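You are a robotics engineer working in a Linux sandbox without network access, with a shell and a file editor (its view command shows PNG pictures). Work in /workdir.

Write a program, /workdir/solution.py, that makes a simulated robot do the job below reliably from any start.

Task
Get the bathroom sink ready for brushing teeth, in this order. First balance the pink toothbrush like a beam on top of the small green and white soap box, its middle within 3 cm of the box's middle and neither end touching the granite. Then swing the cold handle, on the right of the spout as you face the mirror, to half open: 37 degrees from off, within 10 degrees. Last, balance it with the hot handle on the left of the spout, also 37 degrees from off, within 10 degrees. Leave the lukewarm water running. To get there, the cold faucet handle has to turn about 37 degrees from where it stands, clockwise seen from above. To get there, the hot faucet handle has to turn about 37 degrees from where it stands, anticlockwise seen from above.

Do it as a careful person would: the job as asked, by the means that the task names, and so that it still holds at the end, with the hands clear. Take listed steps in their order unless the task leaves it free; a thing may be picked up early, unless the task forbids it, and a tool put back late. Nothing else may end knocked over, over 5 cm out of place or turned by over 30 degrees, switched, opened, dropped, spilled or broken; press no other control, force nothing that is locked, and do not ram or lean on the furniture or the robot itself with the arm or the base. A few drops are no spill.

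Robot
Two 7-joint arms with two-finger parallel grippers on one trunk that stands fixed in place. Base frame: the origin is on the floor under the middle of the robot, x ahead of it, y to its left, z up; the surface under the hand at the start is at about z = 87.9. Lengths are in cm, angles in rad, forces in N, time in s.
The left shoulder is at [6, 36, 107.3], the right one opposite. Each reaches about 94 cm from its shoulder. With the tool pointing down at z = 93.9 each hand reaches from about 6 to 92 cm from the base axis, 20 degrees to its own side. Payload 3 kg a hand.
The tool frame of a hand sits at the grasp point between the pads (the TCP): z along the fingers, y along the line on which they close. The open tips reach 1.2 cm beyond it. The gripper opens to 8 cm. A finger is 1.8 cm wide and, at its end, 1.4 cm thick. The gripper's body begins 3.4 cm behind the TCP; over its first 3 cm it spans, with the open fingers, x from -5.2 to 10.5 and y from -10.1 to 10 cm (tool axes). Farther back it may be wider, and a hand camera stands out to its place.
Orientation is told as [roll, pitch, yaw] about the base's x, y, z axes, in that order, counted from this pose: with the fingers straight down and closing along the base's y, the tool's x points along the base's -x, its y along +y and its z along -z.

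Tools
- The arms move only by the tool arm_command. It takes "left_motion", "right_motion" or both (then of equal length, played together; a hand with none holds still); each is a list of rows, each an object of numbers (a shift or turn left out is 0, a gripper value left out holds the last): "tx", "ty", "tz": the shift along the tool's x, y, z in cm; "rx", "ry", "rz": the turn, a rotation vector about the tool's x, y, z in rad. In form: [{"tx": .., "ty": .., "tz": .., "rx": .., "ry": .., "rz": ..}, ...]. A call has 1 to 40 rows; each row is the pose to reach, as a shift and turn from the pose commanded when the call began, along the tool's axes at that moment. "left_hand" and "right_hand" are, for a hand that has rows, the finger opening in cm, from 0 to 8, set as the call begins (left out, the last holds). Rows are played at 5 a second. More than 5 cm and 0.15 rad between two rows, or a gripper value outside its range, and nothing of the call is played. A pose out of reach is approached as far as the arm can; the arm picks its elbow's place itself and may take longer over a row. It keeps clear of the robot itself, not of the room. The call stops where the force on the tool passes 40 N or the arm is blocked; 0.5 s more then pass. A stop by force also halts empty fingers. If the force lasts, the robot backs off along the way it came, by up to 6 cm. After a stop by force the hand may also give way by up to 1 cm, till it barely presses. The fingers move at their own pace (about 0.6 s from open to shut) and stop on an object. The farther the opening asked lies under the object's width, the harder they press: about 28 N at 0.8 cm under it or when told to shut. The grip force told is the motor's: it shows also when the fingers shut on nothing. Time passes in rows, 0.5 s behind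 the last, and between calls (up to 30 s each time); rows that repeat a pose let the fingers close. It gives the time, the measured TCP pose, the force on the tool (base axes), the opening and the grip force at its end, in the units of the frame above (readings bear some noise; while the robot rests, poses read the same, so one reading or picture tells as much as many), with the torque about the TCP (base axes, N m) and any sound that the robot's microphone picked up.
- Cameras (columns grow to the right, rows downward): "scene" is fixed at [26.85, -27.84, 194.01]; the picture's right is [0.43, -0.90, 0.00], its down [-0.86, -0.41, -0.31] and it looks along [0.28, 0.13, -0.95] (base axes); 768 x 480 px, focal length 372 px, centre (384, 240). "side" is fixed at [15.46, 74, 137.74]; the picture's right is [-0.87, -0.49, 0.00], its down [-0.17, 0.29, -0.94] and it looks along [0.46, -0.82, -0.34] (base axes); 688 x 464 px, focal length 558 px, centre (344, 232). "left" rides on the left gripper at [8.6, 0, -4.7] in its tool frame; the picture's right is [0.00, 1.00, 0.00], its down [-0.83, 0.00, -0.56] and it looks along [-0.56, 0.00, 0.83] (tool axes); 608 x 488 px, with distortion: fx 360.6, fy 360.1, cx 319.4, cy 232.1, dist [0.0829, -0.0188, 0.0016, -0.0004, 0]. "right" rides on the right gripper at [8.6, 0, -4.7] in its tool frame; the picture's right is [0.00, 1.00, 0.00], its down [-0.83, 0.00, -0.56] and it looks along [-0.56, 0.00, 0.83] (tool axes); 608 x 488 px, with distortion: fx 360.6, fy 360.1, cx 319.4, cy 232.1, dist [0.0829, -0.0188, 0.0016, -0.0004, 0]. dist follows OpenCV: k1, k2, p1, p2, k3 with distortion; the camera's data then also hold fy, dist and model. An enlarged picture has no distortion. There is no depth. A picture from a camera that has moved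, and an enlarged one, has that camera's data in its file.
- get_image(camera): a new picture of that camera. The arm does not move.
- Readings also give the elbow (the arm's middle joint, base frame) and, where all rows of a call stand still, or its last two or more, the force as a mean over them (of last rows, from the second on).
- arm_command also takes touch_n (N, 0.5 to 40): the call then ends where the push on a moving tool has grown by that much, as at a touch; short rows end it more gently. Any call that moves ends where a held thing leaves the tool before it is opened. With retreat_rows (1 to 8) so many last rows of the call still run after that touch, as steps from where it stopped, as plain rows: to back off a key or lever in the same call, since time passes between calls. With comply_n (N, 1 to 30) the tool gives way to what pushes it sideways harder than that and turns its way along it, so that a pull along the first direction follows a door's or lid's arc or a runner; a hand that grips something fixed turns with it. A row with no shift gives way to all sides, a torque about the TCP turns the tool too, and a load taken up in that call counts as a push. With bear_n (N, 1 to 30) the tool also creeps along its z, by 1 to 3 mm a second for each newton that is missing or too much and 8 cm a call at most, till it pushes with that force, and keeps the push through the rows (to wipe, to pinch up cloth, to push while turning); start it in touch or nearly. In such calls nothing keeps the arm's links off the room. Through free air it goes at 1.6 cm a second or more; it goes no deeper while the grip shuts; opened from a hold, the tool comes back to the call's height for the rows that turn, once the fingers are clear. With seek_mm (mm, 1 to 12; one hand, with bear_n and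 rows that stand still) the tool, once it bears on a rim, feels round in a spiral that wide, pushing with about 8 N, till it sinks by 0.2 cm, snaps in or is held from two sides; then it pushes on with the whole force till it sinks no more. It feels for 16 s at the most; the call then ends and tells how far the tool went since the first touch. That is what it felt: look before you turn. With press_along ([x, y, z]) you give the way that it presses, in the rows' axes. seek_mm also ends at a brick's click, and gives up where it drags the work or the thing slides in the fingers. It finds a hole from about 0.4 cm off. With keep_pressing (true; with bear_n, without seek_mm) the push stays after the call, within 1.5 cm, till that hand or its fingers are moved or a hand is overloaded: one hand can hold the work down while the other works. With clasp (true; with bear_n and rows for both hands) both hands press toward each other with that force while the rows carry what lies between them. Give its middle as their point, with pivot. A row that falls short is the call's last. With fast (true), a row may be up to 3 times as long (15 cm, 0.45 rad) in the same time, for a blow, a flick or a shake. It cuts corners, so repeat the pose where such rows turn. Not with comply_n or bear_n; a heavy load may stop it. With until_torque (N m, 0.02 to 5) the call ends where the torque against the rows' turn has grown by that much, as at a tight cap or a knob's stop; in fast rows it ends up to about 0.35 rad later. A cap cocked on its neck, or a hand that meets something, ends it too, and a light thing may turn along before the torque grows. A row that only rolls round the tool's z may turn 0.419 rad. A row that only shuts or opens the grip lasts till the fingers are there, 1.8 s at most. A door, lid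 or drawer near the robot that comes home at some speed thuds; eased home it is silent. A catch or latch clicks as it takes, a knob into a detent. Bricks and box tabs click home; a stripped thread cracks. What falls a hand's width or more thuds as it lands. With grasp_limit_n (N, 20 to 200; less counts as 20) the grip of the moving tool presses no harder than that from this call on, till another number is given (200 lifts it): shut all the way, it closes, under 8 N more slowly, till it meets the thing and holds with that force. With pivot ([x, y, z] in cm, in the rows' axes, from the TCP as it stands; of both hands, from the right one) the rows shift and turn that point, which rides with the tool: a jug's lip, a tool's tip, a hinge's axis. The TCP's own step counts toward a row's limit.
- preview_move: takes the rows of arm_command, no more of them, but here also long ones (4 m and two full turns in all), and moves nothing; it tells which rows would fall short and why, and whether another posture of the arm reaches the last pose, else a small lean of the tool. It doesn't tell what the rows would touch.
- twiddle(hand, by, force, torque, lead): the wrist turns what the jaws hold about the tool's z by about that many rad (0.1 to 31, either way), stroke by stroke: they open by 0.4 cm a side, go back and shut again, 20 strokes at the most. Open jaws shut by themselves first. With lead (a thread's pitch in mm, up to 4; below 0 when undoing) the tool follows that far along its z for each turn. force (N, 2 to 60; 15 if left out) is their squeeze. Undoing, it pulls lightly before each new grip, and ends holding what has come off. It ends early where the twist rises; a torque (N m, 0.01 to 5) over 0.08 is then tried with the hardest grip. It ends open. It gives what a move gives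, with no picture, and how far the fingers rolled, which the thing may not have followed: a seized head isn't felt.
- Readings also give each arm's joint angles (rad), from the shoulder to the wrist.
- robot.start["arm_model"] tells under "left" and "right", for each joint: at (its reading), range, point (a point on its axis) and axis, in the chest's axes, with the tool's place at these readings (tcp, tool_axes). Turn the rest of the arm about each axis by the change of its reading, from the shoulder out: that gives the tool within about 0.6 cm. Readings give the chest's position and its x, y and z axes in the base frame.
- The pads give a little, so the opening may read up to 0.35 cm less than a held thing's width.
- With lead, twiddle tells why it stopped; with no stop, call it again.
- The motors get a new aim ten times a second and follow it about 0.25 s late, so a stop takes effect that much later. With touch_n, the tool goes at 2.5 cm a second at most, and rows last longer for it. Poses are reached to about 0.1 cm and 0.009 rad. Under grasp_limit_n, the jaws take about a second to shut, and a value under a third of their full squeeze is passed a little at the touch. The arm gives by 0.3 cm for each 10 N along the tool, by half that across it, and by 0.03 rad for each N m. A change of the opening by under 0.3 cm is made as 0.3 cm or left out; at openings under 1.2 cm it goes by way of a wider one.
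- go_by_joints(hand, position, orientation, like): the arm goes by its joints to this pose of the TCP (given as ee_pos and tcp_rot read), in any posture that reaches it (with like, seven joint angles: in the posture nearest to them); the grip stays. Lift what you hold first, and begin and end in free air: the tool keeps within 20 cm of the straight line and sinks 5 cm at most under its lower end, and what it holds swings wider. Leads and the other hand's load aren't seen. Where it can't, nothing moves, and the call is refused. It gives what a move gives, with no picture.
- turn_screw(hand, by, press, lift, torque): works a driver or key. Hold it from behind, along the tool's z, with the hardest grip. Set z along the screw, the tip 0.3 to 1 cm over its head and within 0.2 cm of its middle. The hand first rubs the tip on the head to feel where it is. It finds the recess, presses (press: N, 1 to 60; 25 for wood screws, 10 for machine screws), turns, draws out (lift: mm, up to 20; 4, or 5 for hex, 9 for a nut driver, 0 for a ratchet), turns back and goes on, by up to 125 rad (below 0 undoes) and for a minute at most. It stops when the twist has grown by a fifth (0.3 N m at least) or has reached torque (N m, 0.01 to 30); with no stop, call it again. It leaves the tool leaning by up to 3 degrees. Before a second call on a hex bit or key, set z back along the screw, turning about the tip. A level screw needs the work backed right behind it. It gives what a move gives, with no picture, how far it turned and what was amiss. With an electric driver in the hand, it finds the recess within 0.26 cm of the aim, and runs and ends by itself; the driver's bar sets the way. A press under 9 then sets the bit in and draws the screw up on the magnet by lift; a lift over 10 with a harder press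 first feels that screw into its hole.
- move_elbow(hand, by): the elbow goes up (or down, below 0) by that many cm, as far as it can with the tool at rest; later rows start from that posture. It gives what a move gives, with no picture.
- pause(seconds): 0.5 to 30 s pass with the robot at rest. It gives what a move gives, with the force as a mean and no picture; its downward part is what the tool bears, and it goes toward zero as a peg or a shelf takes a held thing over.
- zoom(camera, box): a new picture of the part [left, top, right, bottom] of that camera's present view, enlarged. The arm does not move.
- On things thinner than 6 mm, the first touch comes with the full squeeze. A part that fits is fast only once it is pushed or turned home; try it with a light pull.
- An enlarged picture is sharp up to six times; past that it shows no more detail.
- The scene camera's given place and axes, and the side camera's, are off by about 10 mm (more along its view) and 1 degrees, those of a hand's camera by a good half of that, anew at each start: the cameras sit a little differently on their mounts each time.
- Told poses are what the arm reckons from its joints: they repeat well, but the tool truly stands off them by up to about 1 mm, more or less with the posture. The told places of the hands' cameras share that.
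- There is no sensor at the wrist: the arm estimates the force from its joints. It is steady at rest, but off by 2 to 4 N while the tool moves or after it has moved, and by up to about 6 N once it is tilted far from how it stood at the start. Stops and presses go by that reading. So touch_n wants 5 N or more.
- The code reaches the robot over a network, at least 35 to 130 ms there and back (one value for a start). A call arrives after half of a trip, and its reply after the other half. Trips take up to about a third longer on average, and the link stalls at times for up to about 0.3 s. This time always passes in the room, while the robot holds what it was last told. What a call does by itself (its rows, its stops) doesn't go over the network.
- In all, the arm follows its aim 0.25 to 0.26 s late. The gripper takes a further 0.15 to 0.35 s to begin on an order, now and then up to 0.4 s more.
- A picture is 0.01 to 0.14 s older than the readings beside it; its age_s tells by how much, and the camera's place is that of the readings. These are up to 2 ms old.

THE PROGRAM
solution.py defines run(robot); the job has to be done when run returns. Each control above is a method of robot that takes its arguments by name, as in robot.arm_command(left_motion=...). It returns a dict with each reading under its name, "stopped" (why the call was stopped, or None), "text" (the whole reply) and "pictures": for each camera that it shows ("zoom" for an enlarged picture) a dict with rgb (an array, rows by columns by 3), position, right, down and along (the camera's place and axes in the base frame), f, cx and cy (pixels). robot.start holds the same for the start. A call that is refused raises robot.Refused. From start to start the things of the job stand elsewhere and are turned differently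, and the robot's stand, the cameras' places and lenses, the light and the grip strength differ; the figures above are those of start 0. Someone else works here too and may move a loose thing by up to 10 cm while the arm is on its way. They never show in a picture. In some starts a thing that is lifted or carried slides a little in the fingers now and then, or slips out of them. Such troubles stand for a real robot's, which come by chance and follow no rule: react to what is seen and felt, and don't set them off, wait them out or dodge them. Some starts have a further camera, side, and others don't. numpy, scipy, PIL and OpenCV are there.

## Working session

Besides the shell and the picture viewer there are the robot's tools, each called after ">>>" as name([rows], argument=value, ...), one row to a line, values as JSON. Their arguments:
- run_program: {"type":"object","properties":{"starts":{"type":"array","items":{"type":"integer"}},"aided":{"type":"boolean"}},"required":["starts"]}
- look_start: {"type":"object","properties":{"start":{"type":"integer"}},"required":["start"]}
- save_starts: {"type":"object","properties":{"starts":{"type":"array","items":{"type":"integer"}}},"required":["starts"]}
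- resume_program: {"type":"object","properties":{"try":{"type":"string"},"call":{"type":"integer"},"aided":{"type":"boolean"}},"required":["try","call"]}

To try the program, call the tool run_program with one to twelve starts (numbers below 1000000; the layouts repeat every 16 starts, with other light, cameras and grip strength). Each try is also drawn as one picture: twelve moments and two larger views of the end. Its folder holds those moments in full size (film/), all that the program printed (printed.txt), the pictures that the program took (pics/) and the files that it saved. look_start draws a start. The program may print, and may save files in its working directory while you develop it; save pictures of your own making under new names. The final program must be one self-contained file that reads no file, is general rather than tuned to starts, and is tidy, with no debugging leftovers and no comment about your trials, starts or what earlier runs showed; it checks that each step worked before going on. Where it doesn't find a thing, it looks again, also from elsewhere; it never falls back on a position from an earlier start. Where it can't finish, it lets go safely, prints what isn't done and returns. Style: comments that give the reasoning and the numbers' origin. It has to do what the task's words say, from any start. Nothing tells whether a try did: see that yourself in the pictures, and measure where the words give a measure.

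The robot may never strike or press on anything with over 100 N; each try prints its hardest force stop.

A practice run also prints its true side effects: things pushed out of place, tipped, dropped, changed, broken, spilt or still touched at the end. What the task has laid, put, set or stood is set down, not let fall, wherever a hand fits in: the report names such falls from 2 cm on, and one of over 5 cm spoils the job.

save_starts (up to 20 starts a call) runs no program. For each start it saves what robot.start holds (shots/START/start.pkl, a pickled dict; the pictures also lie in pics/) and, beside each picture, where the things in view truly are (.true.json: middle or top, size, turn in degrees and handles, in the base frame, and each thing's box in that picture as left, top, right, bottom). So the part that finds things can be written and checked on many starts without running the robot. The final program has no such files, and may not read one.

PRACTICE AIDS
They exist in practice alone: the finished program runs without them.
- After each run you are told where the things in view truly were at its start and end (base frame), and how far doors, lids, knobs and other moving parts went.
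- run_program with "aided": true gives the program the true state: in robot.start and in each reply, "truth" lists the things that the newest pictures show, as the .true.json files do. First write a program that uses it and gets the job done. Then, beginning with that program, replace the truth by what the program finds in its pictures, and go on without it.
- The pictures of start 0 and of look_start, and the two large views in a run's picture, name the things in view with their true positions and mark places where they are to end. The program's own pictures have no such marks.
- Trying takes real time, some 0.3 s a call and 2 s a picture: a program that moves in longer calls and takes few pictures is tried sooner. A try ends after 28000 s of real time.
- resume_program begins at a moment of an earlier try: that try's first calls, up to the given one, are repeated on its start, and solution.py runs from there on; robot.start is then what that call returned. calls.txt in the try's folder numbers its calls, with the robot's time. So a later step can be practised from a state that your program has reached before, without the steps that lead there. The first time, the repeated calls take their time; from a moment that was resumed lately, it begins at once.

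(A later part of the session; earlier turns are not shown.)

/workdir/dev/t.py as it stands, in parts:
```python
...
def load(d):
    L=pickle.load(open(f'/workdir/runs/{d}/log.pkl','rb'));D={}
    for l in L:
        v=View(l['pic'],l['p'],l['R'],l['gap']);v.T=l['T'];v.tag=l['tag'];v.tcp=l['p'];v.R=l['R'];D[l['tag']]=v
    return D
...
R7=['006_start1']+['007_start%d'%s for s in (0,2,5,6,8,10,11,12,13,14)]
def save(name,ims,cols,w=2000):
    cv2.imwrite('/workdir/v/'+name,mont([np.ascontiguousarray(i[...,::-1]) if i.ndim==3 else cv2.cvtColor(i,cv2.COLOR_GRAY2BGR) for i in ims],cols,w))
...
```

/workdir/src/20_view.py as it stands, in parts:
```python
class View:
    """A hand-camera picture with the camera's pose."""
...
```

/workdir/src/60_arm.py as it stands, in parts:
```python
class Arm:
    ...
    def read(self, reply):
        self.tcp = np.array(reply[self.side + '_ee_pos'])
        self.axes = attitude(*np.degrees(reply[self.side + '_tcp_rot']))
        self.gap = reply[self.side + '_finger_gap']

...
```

```bash
cd /workdir; cat src/80_brush.py src/85_lever.py src/90_run.py; cat dev/t.py; cat build.sh; cat mont.py
```

```text
# The hands travel 37 cm over the counter (told to be at about 87.9), which clears
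# the tallest thing on it, the 32 cm towel stand.
TRAVEL_Z = 125.0
TOUCH = 7.0                 # N; the force reading drifts by up to 4 N on the move


class BrushJob:
    """Step one, by the right hand: look, take the brush, lay it on the box, look again."""

    def __init__(self, arm):
        self.arm, self.room = arm, None

    def run(self):
        problem = 'no attempt was made'
        for attempt in range(9):
            pairs = self.survey(aside=(0, 4, -4)[attempt % 3])
            views = [view for pair in pairs for view in pair]
            brush = find_brush(views, self.room)
            box = find_box(views, self.room, (self.room.origin[0] - 30, self.arm.start[1] - 20), 40)
            print('survey', attempt, self.room.counter, self.room.origin, brush, box)
            if brush is None or box is None:
                problem = f'the {"soap box" if box is None else "toothbrush"} was not found'
                continue
            # Late on, 3 cm sideways will do rather than handling the brush once more.
            if self.balanced(brush, box, OFF_CENTRE if attempt < 4 else 2.8):
                return
            planner = Planner(self.arm, self.room, Obstacles(pairs, self.room, brush, box))
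            plan = planner.plan(brush, box)
            if plan is None or attempt == 8:
                problem = 'no clear way was found' if plan is None else 'it did not stay on the box'
                continue
            print('plan', planner.cost, plan[0].tcp, plan[0].axes[:, 2], plan[1:])
            self.transfer(planner, brush, box, *plan)
            self.arm.rise_to(TRAVEL_Z)
        raise Unfinished(problem)

    def survey(self, aside):
        """Stereo pairs of the counter right of where the hand started, differently
        turned so that they calibrate the camera. `aside` shifts them to see anew."""
        def pair(x, y, pitch, yaw):
            tcp, axes = np.array([x, self.arm.start[1] + y + aside, TRAVEL_Z]), attitude(0, pitch, yaw)
            return [self.arm.look_from(tcp + shift * axes[:, 1], axes) for shift in (3, -3)]

        pairs = [pair(36, -4, 15, -15), pair(46, -12, -15, -25), pair(38, -24, 10, 25), pair(42, -28, 30, -10)]
        if self.room is None:
            self.room = self.arm.calibrate([view for views in pairs for view in views])
        return pairs + [pair(self.room.origin[0] - 24, -18, 8, 0)]

    def balanced(self, brush, box, off_centre):
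        """Level on the box's top, near its middle, and both ends free of the backsplash."""
        ends = brush.middle + np.outer([-BRUSH_HALF, BRUSH_HALF], brush.axis)
        return (abs(ends[:, 2] - box.top[2] - HANDLE_THICK / 2).max() < 0.8
                and np.linalg.norm((brush.middle - box.top)[:2]) < off_centre
                and self.room.before_wall(ends).min() > 0.2 + HANDLE_WIDTH / 2 * abs(brush.axis @ self.room.axes[:, 1]))

    def holding(self):
        return 0.6 < self.arm.gap < 1.7         # the handle is 1.25 cm wide, 0.9 on its side

    def transfer(self, planner, brush, box, grip, goal, on_box):
        """One go at moving the brush. It ends with the fingers open, whatever happens."""
        arm = self.arm
        brush = self.pick(grip, brush)
        print('picked', brush, arm.gap)
        if brush is None:
            return
        high = arm.tcp[2] - grip.pose(brush)[0][2]      # if the counter stopped the fingers early
        arrived = self.carry(planner, grip, brush, step=1.2) and self.carry(planner, grip, goal)
        if arrived and on_box:
            goal = self.follow_box(planner, grip, goal, box)
            arrived = goal is not None
        if not arrived and self.holding():              # back to where it came from
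            goal = lifted(brush, planner.carry_z - CARRY_LIFT)
            self.carry(planner, grip, goal)
        if self.holding():
            tcp, axes = grip.pose(goal)
            arm.go(np.r_[arm.tcp[:2], tcp[2] + max(high, 0) + 0.05], axes, step=0.35, touch_n=TOUCH)
            print('set down', arm.tcp, tcp, arm.gap)
        arm.set_gap(OPEN_GAP)

    def pick(self, grip, brush):
        """Take the handle; returns the brush as taken, or None if it was not where expected."""
        arm = self.arm
        tcp, axes = grip.pose(brush, grip.viewpoint)
        if not arm.go(np.r_[tcp[:2], TRAVEL_Z], axes, gap=OPEN_GAP):
            return None
        for _ in range(3):      # until a close look agrees: someone may have moved it meanwhile
            if not arm.go(*grip.pose(brush, grip.viewpoint)):
                return None
            view = arm.look()
            ends = handle_ends(view, self.room, brush.middle[2])
            if ends is None:
                return None
            expected, brush = brush, fit_handle([(view, ends)], brush, 100)[0]
            moved = np.linalg.norm(brush.middle - expected.middle) + 9 * np.linalg.norm(brush.axis - expected.axis)
            print('close look', brush, moved)
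            if moved > 2:       # the plan no longer holds
                return None
            if moved < 0.6:
                break

        tcp, axes = grip.pose(brush)
        if not arm.go(tcp + 1.6 * UP, axes, step=1.5):
            return None
        if not arm.go(tcp, axes, step=0.35, touch_n=TOUCH):
            if abs(arm.tcp - tcp).max() > 0.6:          # on something, rather than on the counter
                return None
            arm.go(arm.tcp + 0.15 * UP)
        view = arm.look()
        line = brush.middle + np.outer(grip.tcp[0] + np.linspace(-0.8, 0.8, 9), brush.axis)
        if view.sample(self.room.tints(view)[0], line[None]).mean() < 0.5:      # not between the pads
            return None
        arm.set_gap(0)
        if self.holding():
            return brush
        arm.set_gap(OPEN_GAP)
        return None

    def carry(self, planner, grip, over, step=2.0):
        """Bring the held brush over this place; False if hindered or if it slipped out."""
        return self.arm.go(*grip.pose(lifted(over, planner.carry_z)), step=step) and self.holding()

    def follow_box(self, planner, grip, goal, box):
        """See that the box is still under the brush and follow it if it was moved.
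        Returns the goal that the brush then hovers over, or None."""
        arm = self.arm
        for _ in range(3):
            seen = find_box([arm.look()], self.room, box.top, 12)
            if seen is None:            # from farther back the camera takes in more
                tcp, axes = arm.tcp, arm.axes
                if not arm.go(tcp + 8 * UP - 4 * self.room.axes[:, 0], step=2):
                    return None
                seen = find_box([arm.look()], self.room, box.top, 12)
                if not arm.go(tcp, axes, step=2) or seen is None:
                    return None
            print('box', seen, box)
            if np.linalg.norm(seen.top - box.top) < 0.5 and abs((seen.yaw - box.yaw + 90) % 180 - 90) < 15:
                return goal
            box = seen
            cost, goal = planner.goal_on_box(grip, goal, box)
            if cost > 2 or not self.carry(planner, grip, goal):
                return None
        return None


HALF_OPEN = 37.0
PUSH_AT = np.array([(-0.37, 4.9, 9.7), (-0.45, 5.9, 9.7)])      # on the lever, and farther out
LEVER_RADIUS = 0.55

# A fingertip goes in behind the lever and draws it forward; the lever stays where it is left.
# There are only 5 cm to the wall, and a soap bottle stands right of the tap. So the hand
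# leans over the basin, and for the cold lever it reaches across the spout, wide open, and
# hooks with one finger. A model of hand, tap and bottle leaves 1.3 cm free all the way.
# `finger` and `half` are the pushing part's centre and half thickness along the tool's y.
Hook = namedtuple('Hook', 'axes gap finger half way_out')
HOOKS = {COLD: Hook(attitude(-37.4, 20.8, 76.9), 8, -4.72, 0.72, unit([-0.9, 0.35, 1])),
         HOT: Hook(attitude(pitch=-25), 0, 0, 1.45, unit([-0.4, 0, 1]))}


class TapJob:
    """Steps two and three, by the left hand: swing a lever, then measure it."""

    def __init__(self, arm):
        self.arm = arm
        self.tap, self.grains = None, None

    def locate(self):
        def look(x, y, pitch, yaw):
            return self.arm.look_from(np.array([x, self.arm.start[1] + y, TRAVEL_Z]), attitude(0, pitch, yaw))

        views = [look(36, 0, 15, 0), look(46, 4, -12, -25), look(42, -10, 4, 25)]
        room = self.arm.calibrate(views)
        for y, yaw in ((-6, 0), (-14, -25), (2, 25), (-22, 0)):     # until the tap shows
            views.append(look(room.origin[0] - 22, y, 8, yaw))
            room = self.arm.calibrate(views)
            for some in (views, views[-1:]):
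                self.tap = self.tap or find_tap(some, room, self.arm.start[1] + np.arange(-50, 40, 0.4))
            if self.tap:
                close = self.close_looks()
                room = self.arm.calibrate(views + close)
                rough = (self.tap.origin - room.origin) @ room.axes[:, 1]
                self.tap = find_tap(close, room, rough + np.arange(-2, 2, 0.05))
                self.grains = [Grain(view) for view in close]
            if self.tap:
                print('tap', self.tap.origin, room.yaw)
                return
            self.arm.rise_to(TRAVEL_Z)
        raise Unfinished('the tap was not found')

    def close_looks(self, height=28):
        """Both levers from above, from either side of the spout; the bottles reach 20 cm."""
        return [self.arm.look_from(self.tap.origin + self.tap.axes @ [-9, y, height], self.tap.axes @ FINGERS_DOWN)
                for y in (-6, 6)]

    def angle(self, side):
        """The lever's angle in the latest pictures, or in new ones if they do not tell."""
        for height in (31, 34, None):
            angle = self.tap.lever_angle(self.grains, side)
            if angle is not None:
                return angle
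            if height:
                self.grains = [Grain(view) for view in self.close_looks(height)]
        raise Unfinished('the lever could not be made out')

    def hook_pose(self, side, angle, slack):
        """The pose with the finger `slack` cm behind the lever standing at this angle."""
        hook = HOOKS[side]
        axes = self.tap.axes @ hook.axes
        contact, farther = self.tap.on_lever(side, angle, PUSH_AT)
        behind = unit(np.cross(farther - contact, axes[:, 2]))
        behind *= np.sign(behind @ self.tap.axes @ turn(yaw=side * angle)[:, 0])
        finger = abs(behind @ axes[:, :2]) @ [0.9, hook.half]       # its reach towards the lever
        return contact + (LEVER_RADIUS + finger + slack) * behind - hook.finger * axes[:, 1], axes

    def swing(self, side, start, end):
        """Draw the lever from one angle to another and leave the way the hand came."""
        arm, way_out = self.arm, self.tap.axes @ HOOKS[side].way_out
        tcp, axes = self.hook_pose(side, start, 0.6)
        if not arm.go(tcp + 22 * way_out, axes, gap=HOOKS[side].gap):
            return
        if arm.go(tcp + 6 * way_out, axes, step=2.5) and arm.go(tcp, axes, step=1, touch_n=TOUCH + 1):
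            arc = [self.hook_pose(side, angle, 0) for angle in np.linspace(start, end, 11)]
            arm.play(arc + arc[-1:])
            reached = min(np.linspace(start, end, 41),
                          key=lambda angle: np.linalg.norm(self.hook_pose(side, angle, 0)[0] - arm.tcp))
            arm.go(*self.hook_pose(side, reached, 0.7), step=0.4)
        arm.go(arm.tcp + 6 * way_out, axes, step=1.5)
        arm.go(arm.tcp + 16 * way_out, axes)

    def half_open(self, side):
        """The lever is only ever drawn forward (from the front the hand would meet the
        spout), so it is brought up to the angle, and nudged on if it stays short."""
        # The lever's give and play cost about a degree. Off reads a few degrees high,
        # as the backsplash's foot then runs along the lever in the picture.
        aim, angle = HALF_OPEN + 1, self.angle(side)
        for _ in range(4):
            print('lever', side, angle)
            if angle > HALF_OPEN - 5:
                break
            self.swing(side, angle - 1 if angle > 9 else 0, aim)
            self.grains = [Grain(view) for view in self.close_looks()]
            angle = self.angle(side)
            if angle > HALF_OPEN - 12:
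                aim += HALF_OPEN - angle
        if abs(angle - HALF_OPEN) > 9:
            raise Unfinished(f'the lever stands at {angle:.0f} degrees')


def withdraw(arm, aside):
    """Up and back to the counter's front, clear of everything."""
    arm.rise_to(TRAVEL_Z)
    arm.go(np.array([36, arm.start[1] + aside, TRAVEL_Z]), FINGERS_DOWN)


def run(robot):
    right, left = Arm(robot, 'right'), Arm(robot, 'left')
    tap_job = TapJob(left)
    to_do = ['balancing the toothbrush', 'half opening the cold lever', 'half opening the hot lever']
    try:
        right.rise_to(TRAVEL_Z)
        left.rise_to(TRAVEL_Z)
        BrushJob(right).run()
        to_do.pop(0)
        withdraw(right, -15)
        tap_job.locate()
        tap_job.half_open(COLD)
        to_do.pop(0)
        tap_job.half_open(HOT)
        tap_job.half_open(COLD)     # only looks, unless the cold lever was disturbed
        withdraw(left, 0)
    except (Unfinished, robot.Refused) as problem:
        print(f'Not done: {", ".join(to_do)} ({problem}).')
        withdraw(right, -15)
        withdraw(left, 0)
import pickle,glob,sys,time
sys.path.insert(0,'/workdir')
from mont import mont
for f in sorted(glob.glob('/workdir/src/*.py')):
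    exec(compile(open(f).read(),f,'exec'))
def load(d):
    L=pickle.load(open(f'/workdir/runs/{d}/log.pkl','rb'));D={}
    for l in L:
        v=View(l['pic'],l['p'],l['R'],l['gap']);v.T=l['T'];v.tag=l['tag'];v.tcp=l['p'];v.R=l['R'];D[l['tag']]=v
    return D
R8=['008_start%d'%s for s in (0,3,4,7,9,13,14,15)]
R7=['006_start1']+['007_start%d'%s for s in (0,2,5,6,8,10,11,12,13,14)]
def save(name,ims,cols,w=2000):
    cv2.imwrite('/workdir/v/'+name,mont([np.ascontiguousarray(i[...,::-1]) if i.ndim==3 else cv2.cvtColor(i,cv2.COLOR_GRAY2BGR) for i in ims],cols,w))
def u8(a,lo,hi): return (np.clip((a-lo)/(hi-lo),0,1)*255).astype(np.uint8)
cd /workdir; cat src/*.py > solution.py; python3 -m pyflakes solution.py 2>/dev/null; python3 -c "import solution"; wc -l solution.py
import sys,cv2,numpy as np
def mont(ims,cols,w=None):
    H=max(i.shape[0] for i in ims);W=max(i.shape[1] for i in ims)
    rows=(len(ims)+cols-1)//cols
    o=np.zeros((rows*H,cols*W,3),np.uint8)
    for k,i in enumerate(ims):
        r,c=divmod(k,cols);o[r*H:r*H+i.shape[0],c*W:c*W+i.shape[1]]=i
    if w: o=cv2.resize(o,(w,int(o.shape[0]*w/o.shape[1])),interpolation=cv2.INTER_AREA)
    return o
if __name__=='__main__':
    cv2.imwrite(sys.argv[1],mont([cv2.imread(f) for f in sys.argv[4:]],int(sys.argv[2]),int(sys.argv[3]) or None))
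```

```bash
cd /workdir; cat runs/009_start0/printed.txt | head -60; ls runs/009_start0/ ; ls runs/009_start0/pics | head -70; head -70 runs/009_start0/calls.txt; cat runs/009_start0/pics/$(ls runs/009_start0/pics | grep json | sed -n 20p)
```

```text
survey 0 87.91393044633827 [82.80392318  0.         87.91393045] Brush(middle=array([ 45.12419861, -45.89721631,  88.36392508]), axis=array([ 9.99998232e-01, -1.88028808e-03, -2.07912280e-07])) Box(top=array([ 76.20392318, -39.88      ,  91.11393045]), yaw=300)
plan 0.4022278294942453 [-0.8         0.          1.11089764] [ 0.20791169  0.         -0.9781476 ] (Brush(middle=array([ 74.68392318, -40.26      ,  91.56393045]), axis=array([0.74440167, 0.6677321 , 0.        ])), True)
close look Brush(middle=array([ 45.15092497, -45.82223073,  88.36392508]), axis=array([ 9.99997195e-01, -2.36834689e-03, -2.07912280e-07])) 0.08399866554016534
picked Brush(middle=array([ 45.15092497, -45.82223073,  88.36392508]), axis=array([ 9.99997195e-01, -2.36834689e-03, -2.07912280e-07])) 1.22
set down [ 44.39 -45.93  89.57] [ 44.35092722 -45.82033605  89.47482809] 1.22
survey 1 87.91393044633827 [82.80392318  0.         87.91393045] Brush(middle=array([ 45.04584651, -46.01274705,  88.36392567]), axis=array([ 9.99964390e-01, -8.43914547e-03, -4.14654520e-07])) Box(top=array([ 76.20392318, -39.88      ,  91.11393045]), yaw=300)
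plan 0.3876958367464363 [-0.8         0.          1.11089764] [ 0.20791169  0.         -0.9781476 ] (Brush(middle=array([ 74.68392318, -40.26      ,  91.56393045]), axis=array([0.74876525, 0.66283527, 0.        ])), True)
close look Brush(middle=array([ 45.86528405, -53.38019294,  88.36392567]), axis=array([ 9.93996634e-01, -1.09410657e-01, -4.14654520e-07])) 8.323205850658919
picked None 2.86
survey 2 87.91393044633827 [82.80392318  0.         87.91393045] Brush(middle=array([ 46.02162559, -55.06081828,  88.36391921]), axis=array([ 9.94915421e-01, -1.00713977e-01, -4.98352463e-07])) Box(top=array([ 76.20392318, -39.88      ,  91.11393045]), yaw=300)
plan 0.3862353201827132 [-0.8         0.          1.11089764] [ 0.20791169  0.         -0.9781476 ] (Brush(middle=array([ 74.68392318, -39.5       ,  91.56393045]), axis=array([ 0.74570529, -0.66627593, -0.        ])), True)
close look Brush(middle=array([ 46.09505586, -54.98970018,  88.36391921]), axis=array([ 9.94982115e-01, -1.00052943e-01, -4.98352463e-07])) 0.10820372881020257
picked Brush(middle=array([ 46.09505586, -54.98970018,  88.36391921]), axis=array([ 9.94982115e-01, -1.00052943e-01, -4.98352463e-07])) 1.22
box Box(top=array([ 75.00392318, -32.28      ,  91.11393045]), yaw=84) Box(top=array([ 76.20392318, -39.88      ,  91.11393045]), yaw=300)
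box Box(top=array([ 69.40392318, -37.68      ,  91.11393045]), yaw=204) Box(top=array([ 75.00392318, -32.28      ,  91.11393045]), yaw=84)
box Box(top=array([ 73.20392318, -38.28      ,  91.11393045]), yaw=246) Box(top=array([ 69.40392318, -37.68      ,  91.11393045]), yaw=204)
set down [ 45.26 -54.86  89.56] [ 45.29907017 -54.90965782  89.47482809] 1.22
survey 3 87.91393044633827 [82.80392318  0.         87.91393045] Brush(middle=array([ 45.96205103, -55.00898832,  88.36392467]), axis=array([ 9.94296945e-01, -1.06647009e-01, -3.23780398e-07])) Box(top=array([ 76.20392318, -39.88      ,  91.11393045]), yaw=300)
plan 0.4031867215262801 [-0.8         0.          1.11089764] [ 0.20791169  0.         -0.9781476 ] (Brush(middle=array([ 74.68392318, -39.5       ,  91.56393045]), axis=array([ 0.74171759, -0.67071232, -0.        ])), True)
close look Brush(middle=array([ 46.09722946, -54.96844418,  88.36392467]), axis=array([ 9.94530692e-01, -1.04444740e-01, -3.23780398e-07])) 0.16105948589046878
picked Brush(middle=array([ 46.09722946, -54.96844418,  88.36392467]), axis=array([ 9.94530692e-01, -1.04444740e-01, -3.23780398e-07])) 1.22
box Box(top=array([ 74.40392318, -32.28      ,  91.11393045]), yaw=90) Box(top=array([ 76.20392318, -39.88      ,  91.11393045]), yaw=300)
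box Box(top=array([ 69.20392318, -38.08      ,  91.11393045]), yaw=210) Box(top=array([ 74.40392318, -32.28      ,  91.11393045]), yaw=90)
box Box(top=array([ 73.40392318, -38.48      ,  91.11393045]), yaw=264) Box(top=array([ 69.20392318, -38.08      ,  91.11393045]), yaw=210)
set down [ 45.25 -54.86  89.58] [ 45.30160491 -54.88488839  89.47482809] 1.22
survey 4 87.91393044633827 [82.80392318  0.         87.91393045] Brush(middle=array([ 45.9690386 , -54.96813065,  88.36392121]), axis=array([ 9.94599588e-01, -1.03786610e-01, -4.86314293e-07])) Box(top=array([ 76.20392318, -39.88      ,  91.11393045]), yaw=300)
plan 0.3943659485371708 [-0.8         0.          1.11089764] [ 0.20791169  0.         -0.9781476 ] (Brush(middle=array([ 74.68392318, -39.5       ,  91.56393045]), axis=array([ 0.74364373, -0.6685761 , -0.        ])), True)
close look Brush(middle=array([ 46.02021979, -54.9369    ,  88.36392121]), axis=array([ 9.94846513e-01, -1.01392384e-01, -4.86314293e-07])) 0.08161954586192349
picked Brush(middle=array([ 46.02021979, -54.9369    ,  88.36392121]), axis=array([ 9.94846513e-01, -1.01392384e-01, -4.86314293e-07])) 1.22
box Box(top=array([ 74.40392318, -32.28      ,  91.11393045]), yaw=90) Box(top=array([ 76.20392318, -39.88      ,  91.11393045]), yaw=300)
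box Box(top=array([ 69.20392318, -37.88      ,  91.11393045]), yaw=210) Box(top=array([ 74.40392318, -32.28      ,  91.11393045]), yaw=90)
box Box(top=array([ 73.40392318, -38.48      ,  91.11393045]), yaw=264) Box(top=array([ 69.20392318, -37.88      ,  91.11393045]), yaw=210)
set down [ 45.25 -54.93  89.61] [ 45.22434258 -54.85578609  89.47482809] 1.22
survey 5 87.91393044633827 [82.80392318  0.         87.91393045] Brush(middle=array([ 46.04605304, -55.10517372,  88.36392452]), axis=array([ 9.94474654e-01, -1.04976958e-01,  1.51211448e-07])) Box(top=array([ 76.40392318, -39.88      ,  91.11393045]), yaw=300)
plan 0.4901874579105396 [-0.8         0.          1.11089764] [ 0.20791169  0.         -0.9781476 ] (Brush(middle=array([ 74.88392318, -39.5       ,  91.56393045]), axis=array([ 0.74284299, -0.66946568, -0.        ])), True)
close look Brush(middle=array([ 46.04287689, -55.0370779 ,  88.36392452]), axis=array([ 9.94504090e-01, -1.04697728e-01,  1.51211448e-07])) 0.07069686169685496
picked Brush(middle=array([ 46.04287689, -55.0370779 ,  88.36392452]), axis=array([ 9.94504090e-01, -1.04697728e-01,  1.51211448e-07])) 1.22
box Box(top=array([ 75.00392318, -32.28      ,  91.11393045]), yaw=84) Box(top=array([ 76.40392318, -39.88      ,  91.11393045]), yaw=300)
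box Box(top=array([ 69.40392318, -38.08      ,  91.11393045]), yaw=210) Box(top=array([ 75.00392318, -32.28      ,  91.11393045]), yaw=84)
box Box(top=array([ 73.60392318, -38.48      ,  91.11393045]), yaw=252) Box(top=array([ 69.40392318, -38.08      ,  91.11393045]), yaw=210)
set down [ 45.27 -55.09  89.51] [ 45.24727362 -54.95331971  89.47482809] 1.22
survey 6 87.91393044633827 [82.80392318  0.         87.91393045] Brush(middle=array([ 46.03108779, -55.21895215,  88.36392178]), axis=array([ 9.93971309e-01, -1.09640487e-01, -7.59315045e-07])) Box(top=array([ 76.20392318, -39.88      ,  91.11393045]), yaw=300)
plan 0.41620758562316107 [-0.8         0.          1.11089764] [ 0.20791169  0.         -0.9781476 ] (Brush(middle=array([ 74.68392318, -39.5       ,  91.56393045]), axis=array([ 0.73969462, -0.67294269, -0.        ])), True)
close look Brush(middle=array([ 46.14309174, -55.17580746,  88.36392178]), axis=array([ 9.94160985e-01, -1.07907072e-01, -7.59315045e-07])) 0.13572030184533143
picked Brush(middle=array([ 46.14309174, -55.17580746,  88.36392178]), axis=array([ 9.94160985e-01, -1.07907072e-01, -7.59315045e-07])) 1.22
box Box(top=array([ 75.00392318, -32.28      ,  91.11393045]), yaw=84) Box(top=array([ 76.20392318, -39.88      ,  91.11393045]), yaw=300)
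box Box(top=array([ 69.40392318, -38.08      ,  91.11393045]), yaw=210) Box(top=array([ 75.00392318, -32.28      ,  91.11393045]), yaw=84)
box Box(top=array([ 73.40392318, -38.48      ,  91.11393045]), yaw=252) Box(top=array([ 69.40392318, -38.08      ,  91.11393045]), yaw=210)
set down [ 45.34 -55.09  89.6 ] [ 45.34776295 -55.0894818   89.47482809] 1.22
survey 7 87.91393044633827 [82.80392318  0.         87.91393045] Brush(middle=array([ 45.92538142, -55.19958569,  88.36392374]), axis=array([ 9.93788383e-01, -1.11286340e-01, -5.25252211e-07])) Box(top=array([ 76.20392318, -39.88      ,  91.11393045]), yaw=300)
plan 0.4271393752468605 [-0.8         0.          1.11089764] [ 0.20791169  0.         -0.9781476 ] (Brush(middle=array([ 74.68392318, -39.5       ,  91.56393045]), axis=array([ 0.73857922, -0.6741667 , -0.        ])), True)
close look Brush(middle=array([ 45.9748279 , -55.12541118,  88.36392374]), axis=array([ 9.94158885e-01, -1.07926417e-01, -5.25252211e-07])) 0.11956750099908761
picked Brush(middle=array([ 45.9748279 , -55.12541118,  88.36392374]), axis=array([ 9.94158885e-01, -1.07926417e-01, -5.25252211e-07])) 1.22
box Box(top=array([ 75.00392318, -32.28      ,  91.11393045]), yaw=84) Box(top=array([ 76.20392318, -39.88      ,  91.11393045]), yaw=300)
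box Box(top=array([ 69.40392318, -37.68      ,  91.11393045]), yaw=204) Box(top=array([ 75.00392318, -32.28      ,  91.11393045]), yaw=84)
box Box(top=array([ 76.40392318, -39.88      ,  91.11393045]), yaw=300) Box(top=array([ 69.40392318, -37.68      ,  91.11393045]), yaw=204)
set down [ 45.18 -55.07  89.54] [ 45.1795008  -55.03907005  89.47482809] 1.22
survey 8 87.91393044633827 [82.80392318  0.         87.91393045] Brush(middle=array([ 45.98335736, -55.22510607,  88.36392388]), axis=array([ 9.94141259e-01, -1.08088654e-01, -9.05501668e-08])) Box(top=array([ 76.20392318, -39.88      ,  91.11393045]), yaw=300)
Not done: balancing the toothbrush, half opening the cold lever, half opening the hot lever (it did not stay on the box).
calls.txt
film
film.png
pics
printed.txt
solution.py
000_left.json
000_left.png
000_right.json
000_right.png
000_scene.json
000_scene.png
000_side.json
000_side.png
006_right.json
006_right.png
008_right.json
008_right.png
010_right.json
010_right.png
012_right.json
012_right.png
015_right.json
015_right.png
017_right.json
017_right.png
019_right.json
019_right.png
021_right.json
021_right.png
024_right.json
024_right.png
026_right.json
026_right.png
031_right.json
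031_right.png
035_right.json
035_right.png
040_right.json
040_right.png
043_right.json
043_right.png
054_right.json
054_right.png
056_right.json
056_right.png
058_right.json
058_right.png
060_right.json
060_right.png
063_right.json
063_right.png
065_right.json
065_right.png
067_right.json
067_right.png
069_right.json
069_right.png
072_right.json
072_right.png
074_right.json
074_right.png
079_right.json
079_right.png
084_right.json
084_right.png
087_right.json
087_right.png
089_right.json
089_right.png
091_right.json
091_right.png
094_right.json
094_right.png
096_right.json
096_right.png
1 1.6 s arm_command
2 2.7 s arm_command
3 3.9 s arm_command
4 5.4 s arm_command
5 5.5 s get_image
6 6.6 s arm_command
7 6.7 s get_image
8 8.4 s arm_command
9 8.5 s get_image
10 9.8 s arm_command
11 9.8 s get_image
12 12.4 s arm_command
13 12.4 s get_image
14 13.6 s arm_command
15 13.7 s get_image
16 15.6 s arm_command
17 15.7 s get_image
18 16.8 s arm_command
19 16.9 s get_image
20 20.6 s arm_command
21 20.6 s get_image
22 21.8 s arm_command
23 21.8 s get_image
24 26.6 s preview_move
25 28.3 s arm_command
26 30.9 s arm_command
27 30.9 s get_image
28 32.3 s arm_command
29 34.1 s arm_command
30 34.1 s get_image
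31 36.5 s arm_command
32 38.0 s arm_command
33 42.0 s arm_command
34 42.0 s get_image
35 44.2 s arm_command
36 44.3 s get_image
37 46.4 s arm_command
38 50.4 s arm_command
39 53.7 s arm_command
40 56.1 s arm_command
41 57.6 s arm_command
42 60.2 s arm_command
43 62.7 s arm_command
44 62.8 s get_image
45 63.9 s arm_command
46 64.0 s get_image
47 65.8 s arm_command
48 65.8 s get_image
49 67.0 s arm_command
50 67.0 s get_image
51 69.6 s arm_command
52 69.6 s get_image
53 70.8 s arm_command
54 70.8 s get_image
55 72.8 s arm_command
56 72.8 s get_image
57 74.0 s arm_command
58 74.0 s get_image
59 76.2 s arm_command
60 76.2 s get_image
61 77.4 s arm_command
62 77.5 s get_image
63 82.6 s preview_move
64 84.3 s arm_command
65 86.9 s arm_command
66 86.9 s get_image
67 88.5 s arm_command
68 90.9 s arm_command
69 92.8 s arm_command
70 92.9 s get_image
{"position": [28.39, -22.38, 131.82], "right": [0.2607, 0.9654, 0.0031], "down": [0.9112, -0.2471, 0.3296], "along": [0.319, -0.0831, -0.9441], "f": 360.6, "cx": 319.4, "cy": 232.1, "fy": 360.1, "dist": [0.0829, -0.0188, 0.0016, -0.0004, 0], "model": "radial", "age_s": 0.081}
```

```bash
cd /workdir; ls runs/009_start0/pics | grep png | tr '\n' ' ' | head -c 1500; python3 mont.py v/a.png 3 1800 runs/009_start0/pics/{031,035,040,043}_right.png $(ls runs/009_start0/pics/*_right.png | sed -n '39,43p')
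```

```text
000_left.png 000_right.png 000_scene.png 000_side.png 006_right.png 008_right.png 010_right.png 012_right.png 015_right.png 017_right.png 019_right.png 021_right.png 024_right.png 026_right.png 031_right.png 035_right.png 040_right.png 043_right.png 054_right.png 056_right.png 058_right.png 060_right.png 063_right.png 065_right.png 067_right.png 069_right.png 072_right.png 074_right.png 079_right.png 084_right.png 087_right.png 089_right.png 091_right.png 094_right.png 096_right.png 098_right.png 100_right.png 103_right.png 105_right.png 110_right.png 114_right.png 119_right.png 121_right.png 123_right.png 133_right.png 135_right.png 137_right.png 139_right.png 142_right.png 144_right.png 146_right.png 148_right.png 150_right.png 152_right.png 157_right.png 160_right.png 165_right.png 167_right.png 170_right.png 179_right.png 181_right.png 183_right.png 186_right.png 188_right.png 190_right.png 192_right.png 194_right.png 196_right.png 198_right.png 203_right.png 206_right.png 211_right.png 213_right.png 215_right.png 224_right.png 226_right.png 228_right.png 230_right.png 233_right.png 235_right.png 237_right.png 239_right.png 241_right.png 243_right.png 248_right.png 251_right.png 255_right.png 258_right.png 260_right.png 269_right.png 271_right.png 273_right.png 275_right.png 277_right.png 279_right.png 281_right.png 283_right.png 285_right.png 288_right.png 292_right.png 295_right.png 300_right.png 302_right.png 304_right.png 313_right.png 315_right.png 317_right.png 319_
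```

View /workdir/v/a.png

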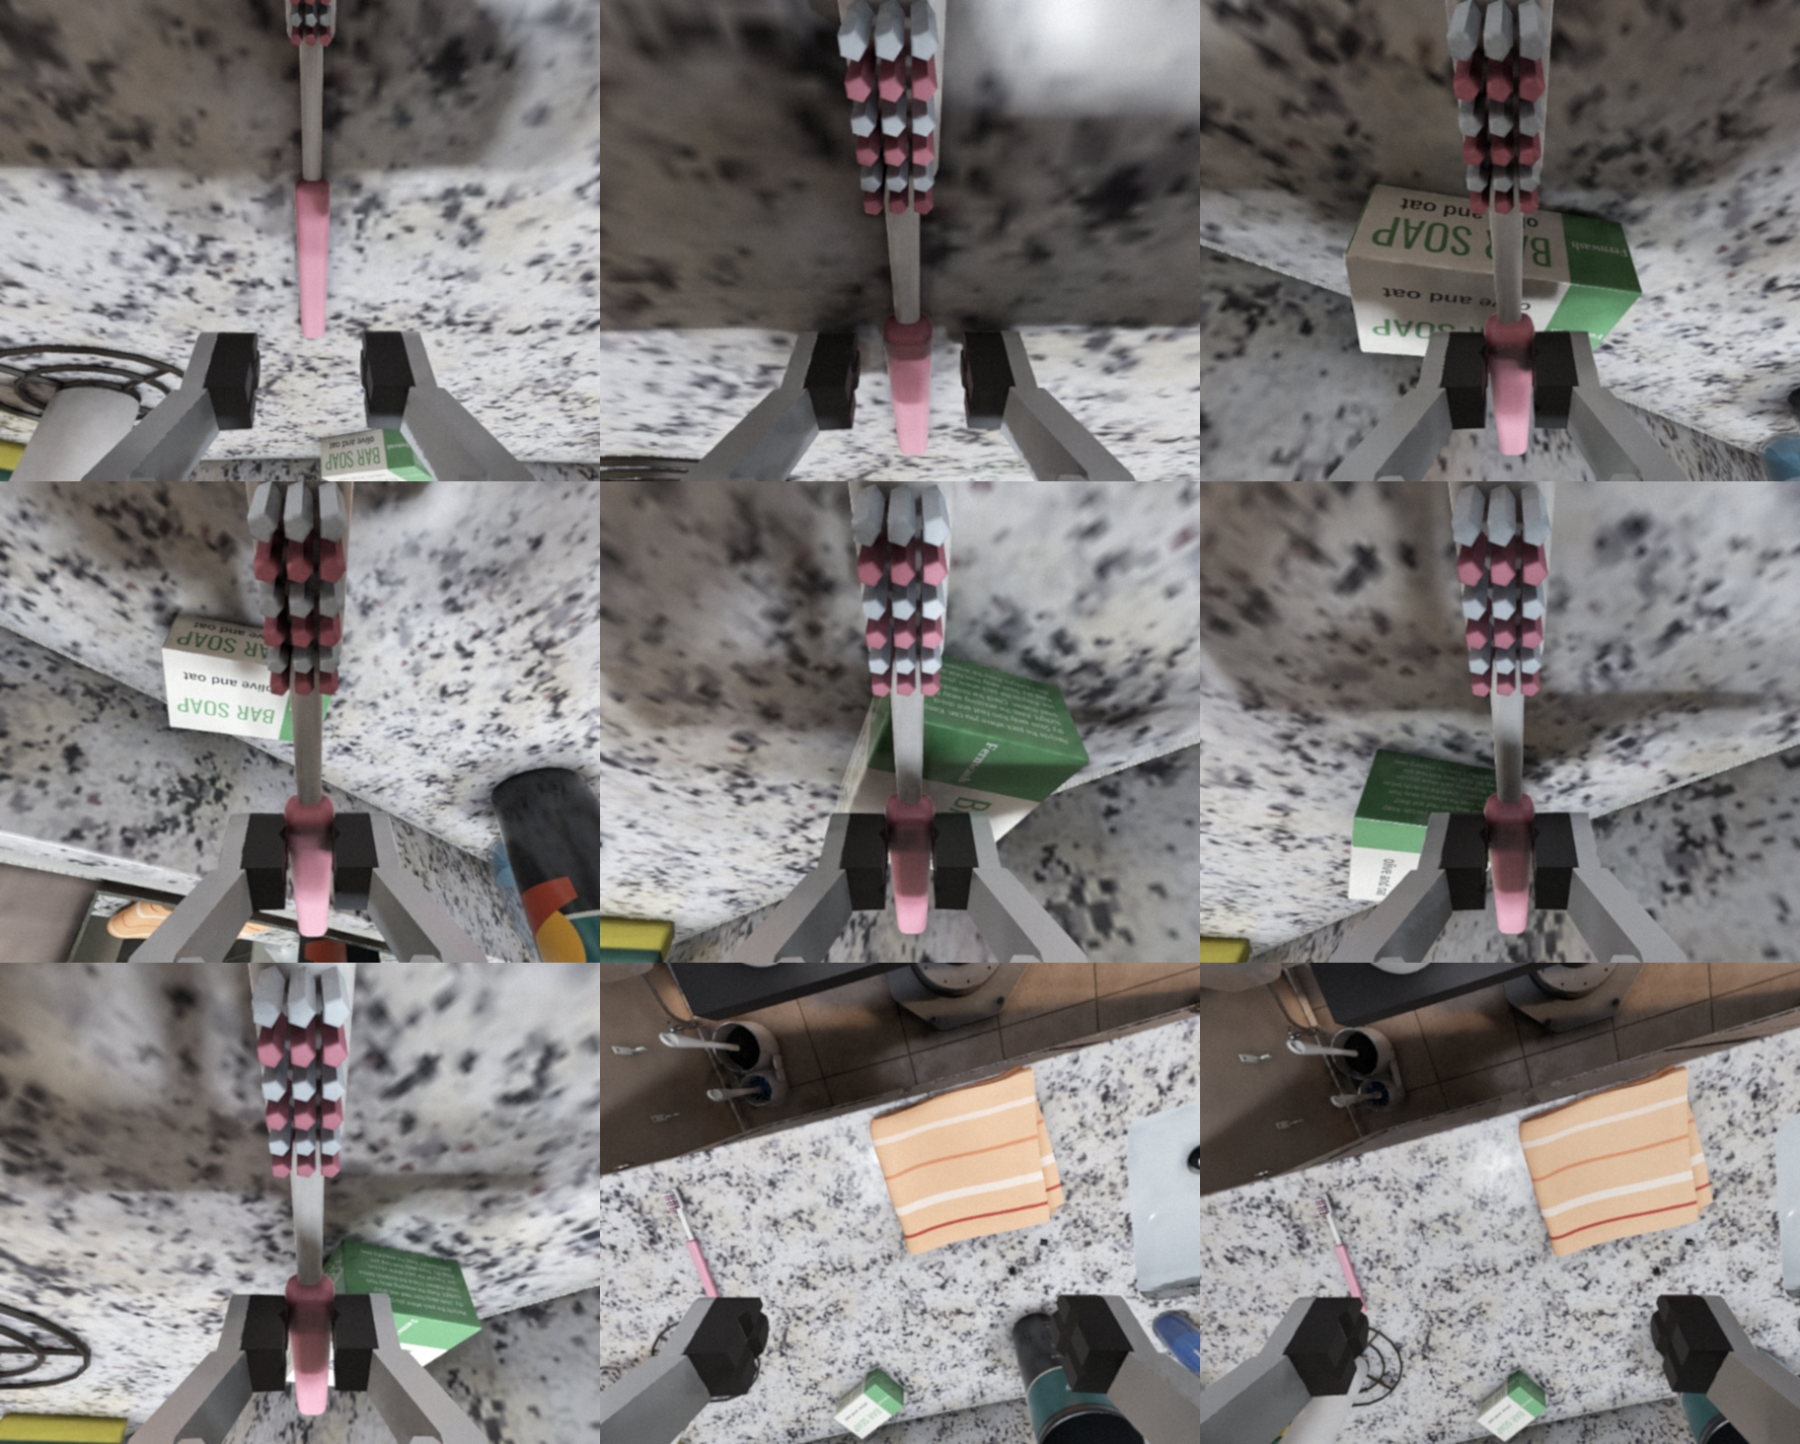

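```bash
cd /workdir; cat > dev/u.py <<'EOF'
exec(open('/workdir/dev/t.py').read())
import json,os
def load_pics(d,side='right'):
    """views of an unaided run; tool pose from the nominal mount"""
    out={}
    C=np.array([[0,1,0],[-0.83,0,-0.56],[-0.56,0,0.83]]).T; l,_,r=np.linalg.svd(C);C=l@r
    for f in sorted(glob.glob(f'/workdir/runs/{d}/pics/*_{side}.json')):
        p=json.load(open(f));p['rgb']=cv2.imread(f[:-4]+'png')[...,::-1].copy()
        A=np.array([p[k] for k in('right','down','along')]).T
        R=A@C.T;tcp=np.array(p['position'])-R@[8.6,0,-4.7]
        v=View(p,tcp,R,8 if tcp[2]>110 else 1.22);v.tcp=tcp;v.R=R
        out[int(os.path.basename(f)[:3])]=v
    return out
EOF
cat > dev/t10.py <<'EOF'
exec(open('/workdir/dev/u.py').read())
ims=[]
for d in R7[1:]:
    D=load(d)
    if 'b6' in D: ims.append(D['b6'].rgb)
    print(d,list(D))
save('a.png',ims,4,1800)
EOF
python3 dev/t10.py
```

```text
007_start0 ['r0', 'r1', 'r2', 'r3', 'r4', 'r5', 'box', 'b0', 'b1', 'b2', 'b3', 'b4', 'b5', 'b7', 'l0', 'l1', 'l2', 'fa0', 'fa1', 'fb0', 'fb1', 'fc0', 'fc1']
007_start2 ['r0', 'r1', 'r2', 'r3', 'r4', 'r5', 'box', 'b0', 'b1', 'b2', 'b3', 'b4', 'b5', 'b6', 'b7', 'l0', 'l1', 'l2', 'fa0', 'fa1', 'fb0', 'fb1', 'fc0', 'fc1']
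007_start5 ['r0', 'r1', 'r2', 'r3', 'r4', 'r5', 'box', 'b0', 'b1', 'b2', 'b3', 'b4', 'b5', 'b7', 'l0', 'l1', 'l2', 'fa0', 'fa1', 'fb0', 'fb1', 'fc0', 'fc1']
007_start6 ['r0', 'r1', 'r2', 'r3', 'r4', 'r5', 'box', 'b0', 'b1', 'b2', 'b3', 'b4', 'b5', 'b6', 'b7', 'l0', 'l1', 'l2', 'fa0', 'fa1', 'fb0', 'fb1', 'fc0', 'fc1']
007_start8 ['r0', 'r1', 'r2', 'r3', 'r4', 'r5', 'box', 'b0', 'b1', 'b2', 'b3', 'b4', 'b5', 'b6', 'b7', 'l0', 'l1', 'l2', 'fa0', 'fa1', 'fb0', 'fb1', 'fc0', 'fc1']
007_start10 ['r0', 'r1', 'r2', 'r3', 'r4', 'r5', 'box', 'b0', 'b1', 'b2', 'b3', 'b4', 'b5', 'b6', 'b7', 'l0', 'l1', 'l2', 'fa0', 'fa1', 'fb0', 'fb1', 'fc0', 'fc1']
007_start11 ['r0', 'r1', 'r2', 'r3', 'r4', 'r5', 'box', 'b0', 'b1', 'b2', 'b3', 'b4', 'b5', 'b6', 'b7', 'l0', 'l1', 'l2', 'fa0', 'fa1', 'fb0', 'fb1', 'fc0', 'fc1']
007_start12 ['r0', 'r1', 'r2', 'r3', 'r4', 'r5', 'box', 'b0', 'b1', 'b2', 'b3', 'b4', 'b5', 'b7', 'l0', 'l1', 'l2', 'fa0', 'fa1', 'fb0', 'fb1', 'fc0', 'fc1']
007_start13 ['r0', 'r1', 'r2', 'r3', 'r4', 'r5', 'box', 'b0', 'b1', 'b2', 'b3', 'b4', 'b5', 'b6', 'b7', 'l0', 'l1', 'l2', 'fa0', 'fa1', 'fb0', 'fb1', 'fc0', 'fc1']
007_start14 ['r0', 'r1', 'r2', 'r3', 'r4', 'r5', 'box', 'b0', 'b1', 'b2', 'b3', 'b4', 'b5', 'b6', 'b7', 'l0', 'l1', 'l2', 'fa0', 'fa1', 'fb0', 'fb1', 'fc0', 'fc1']
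```

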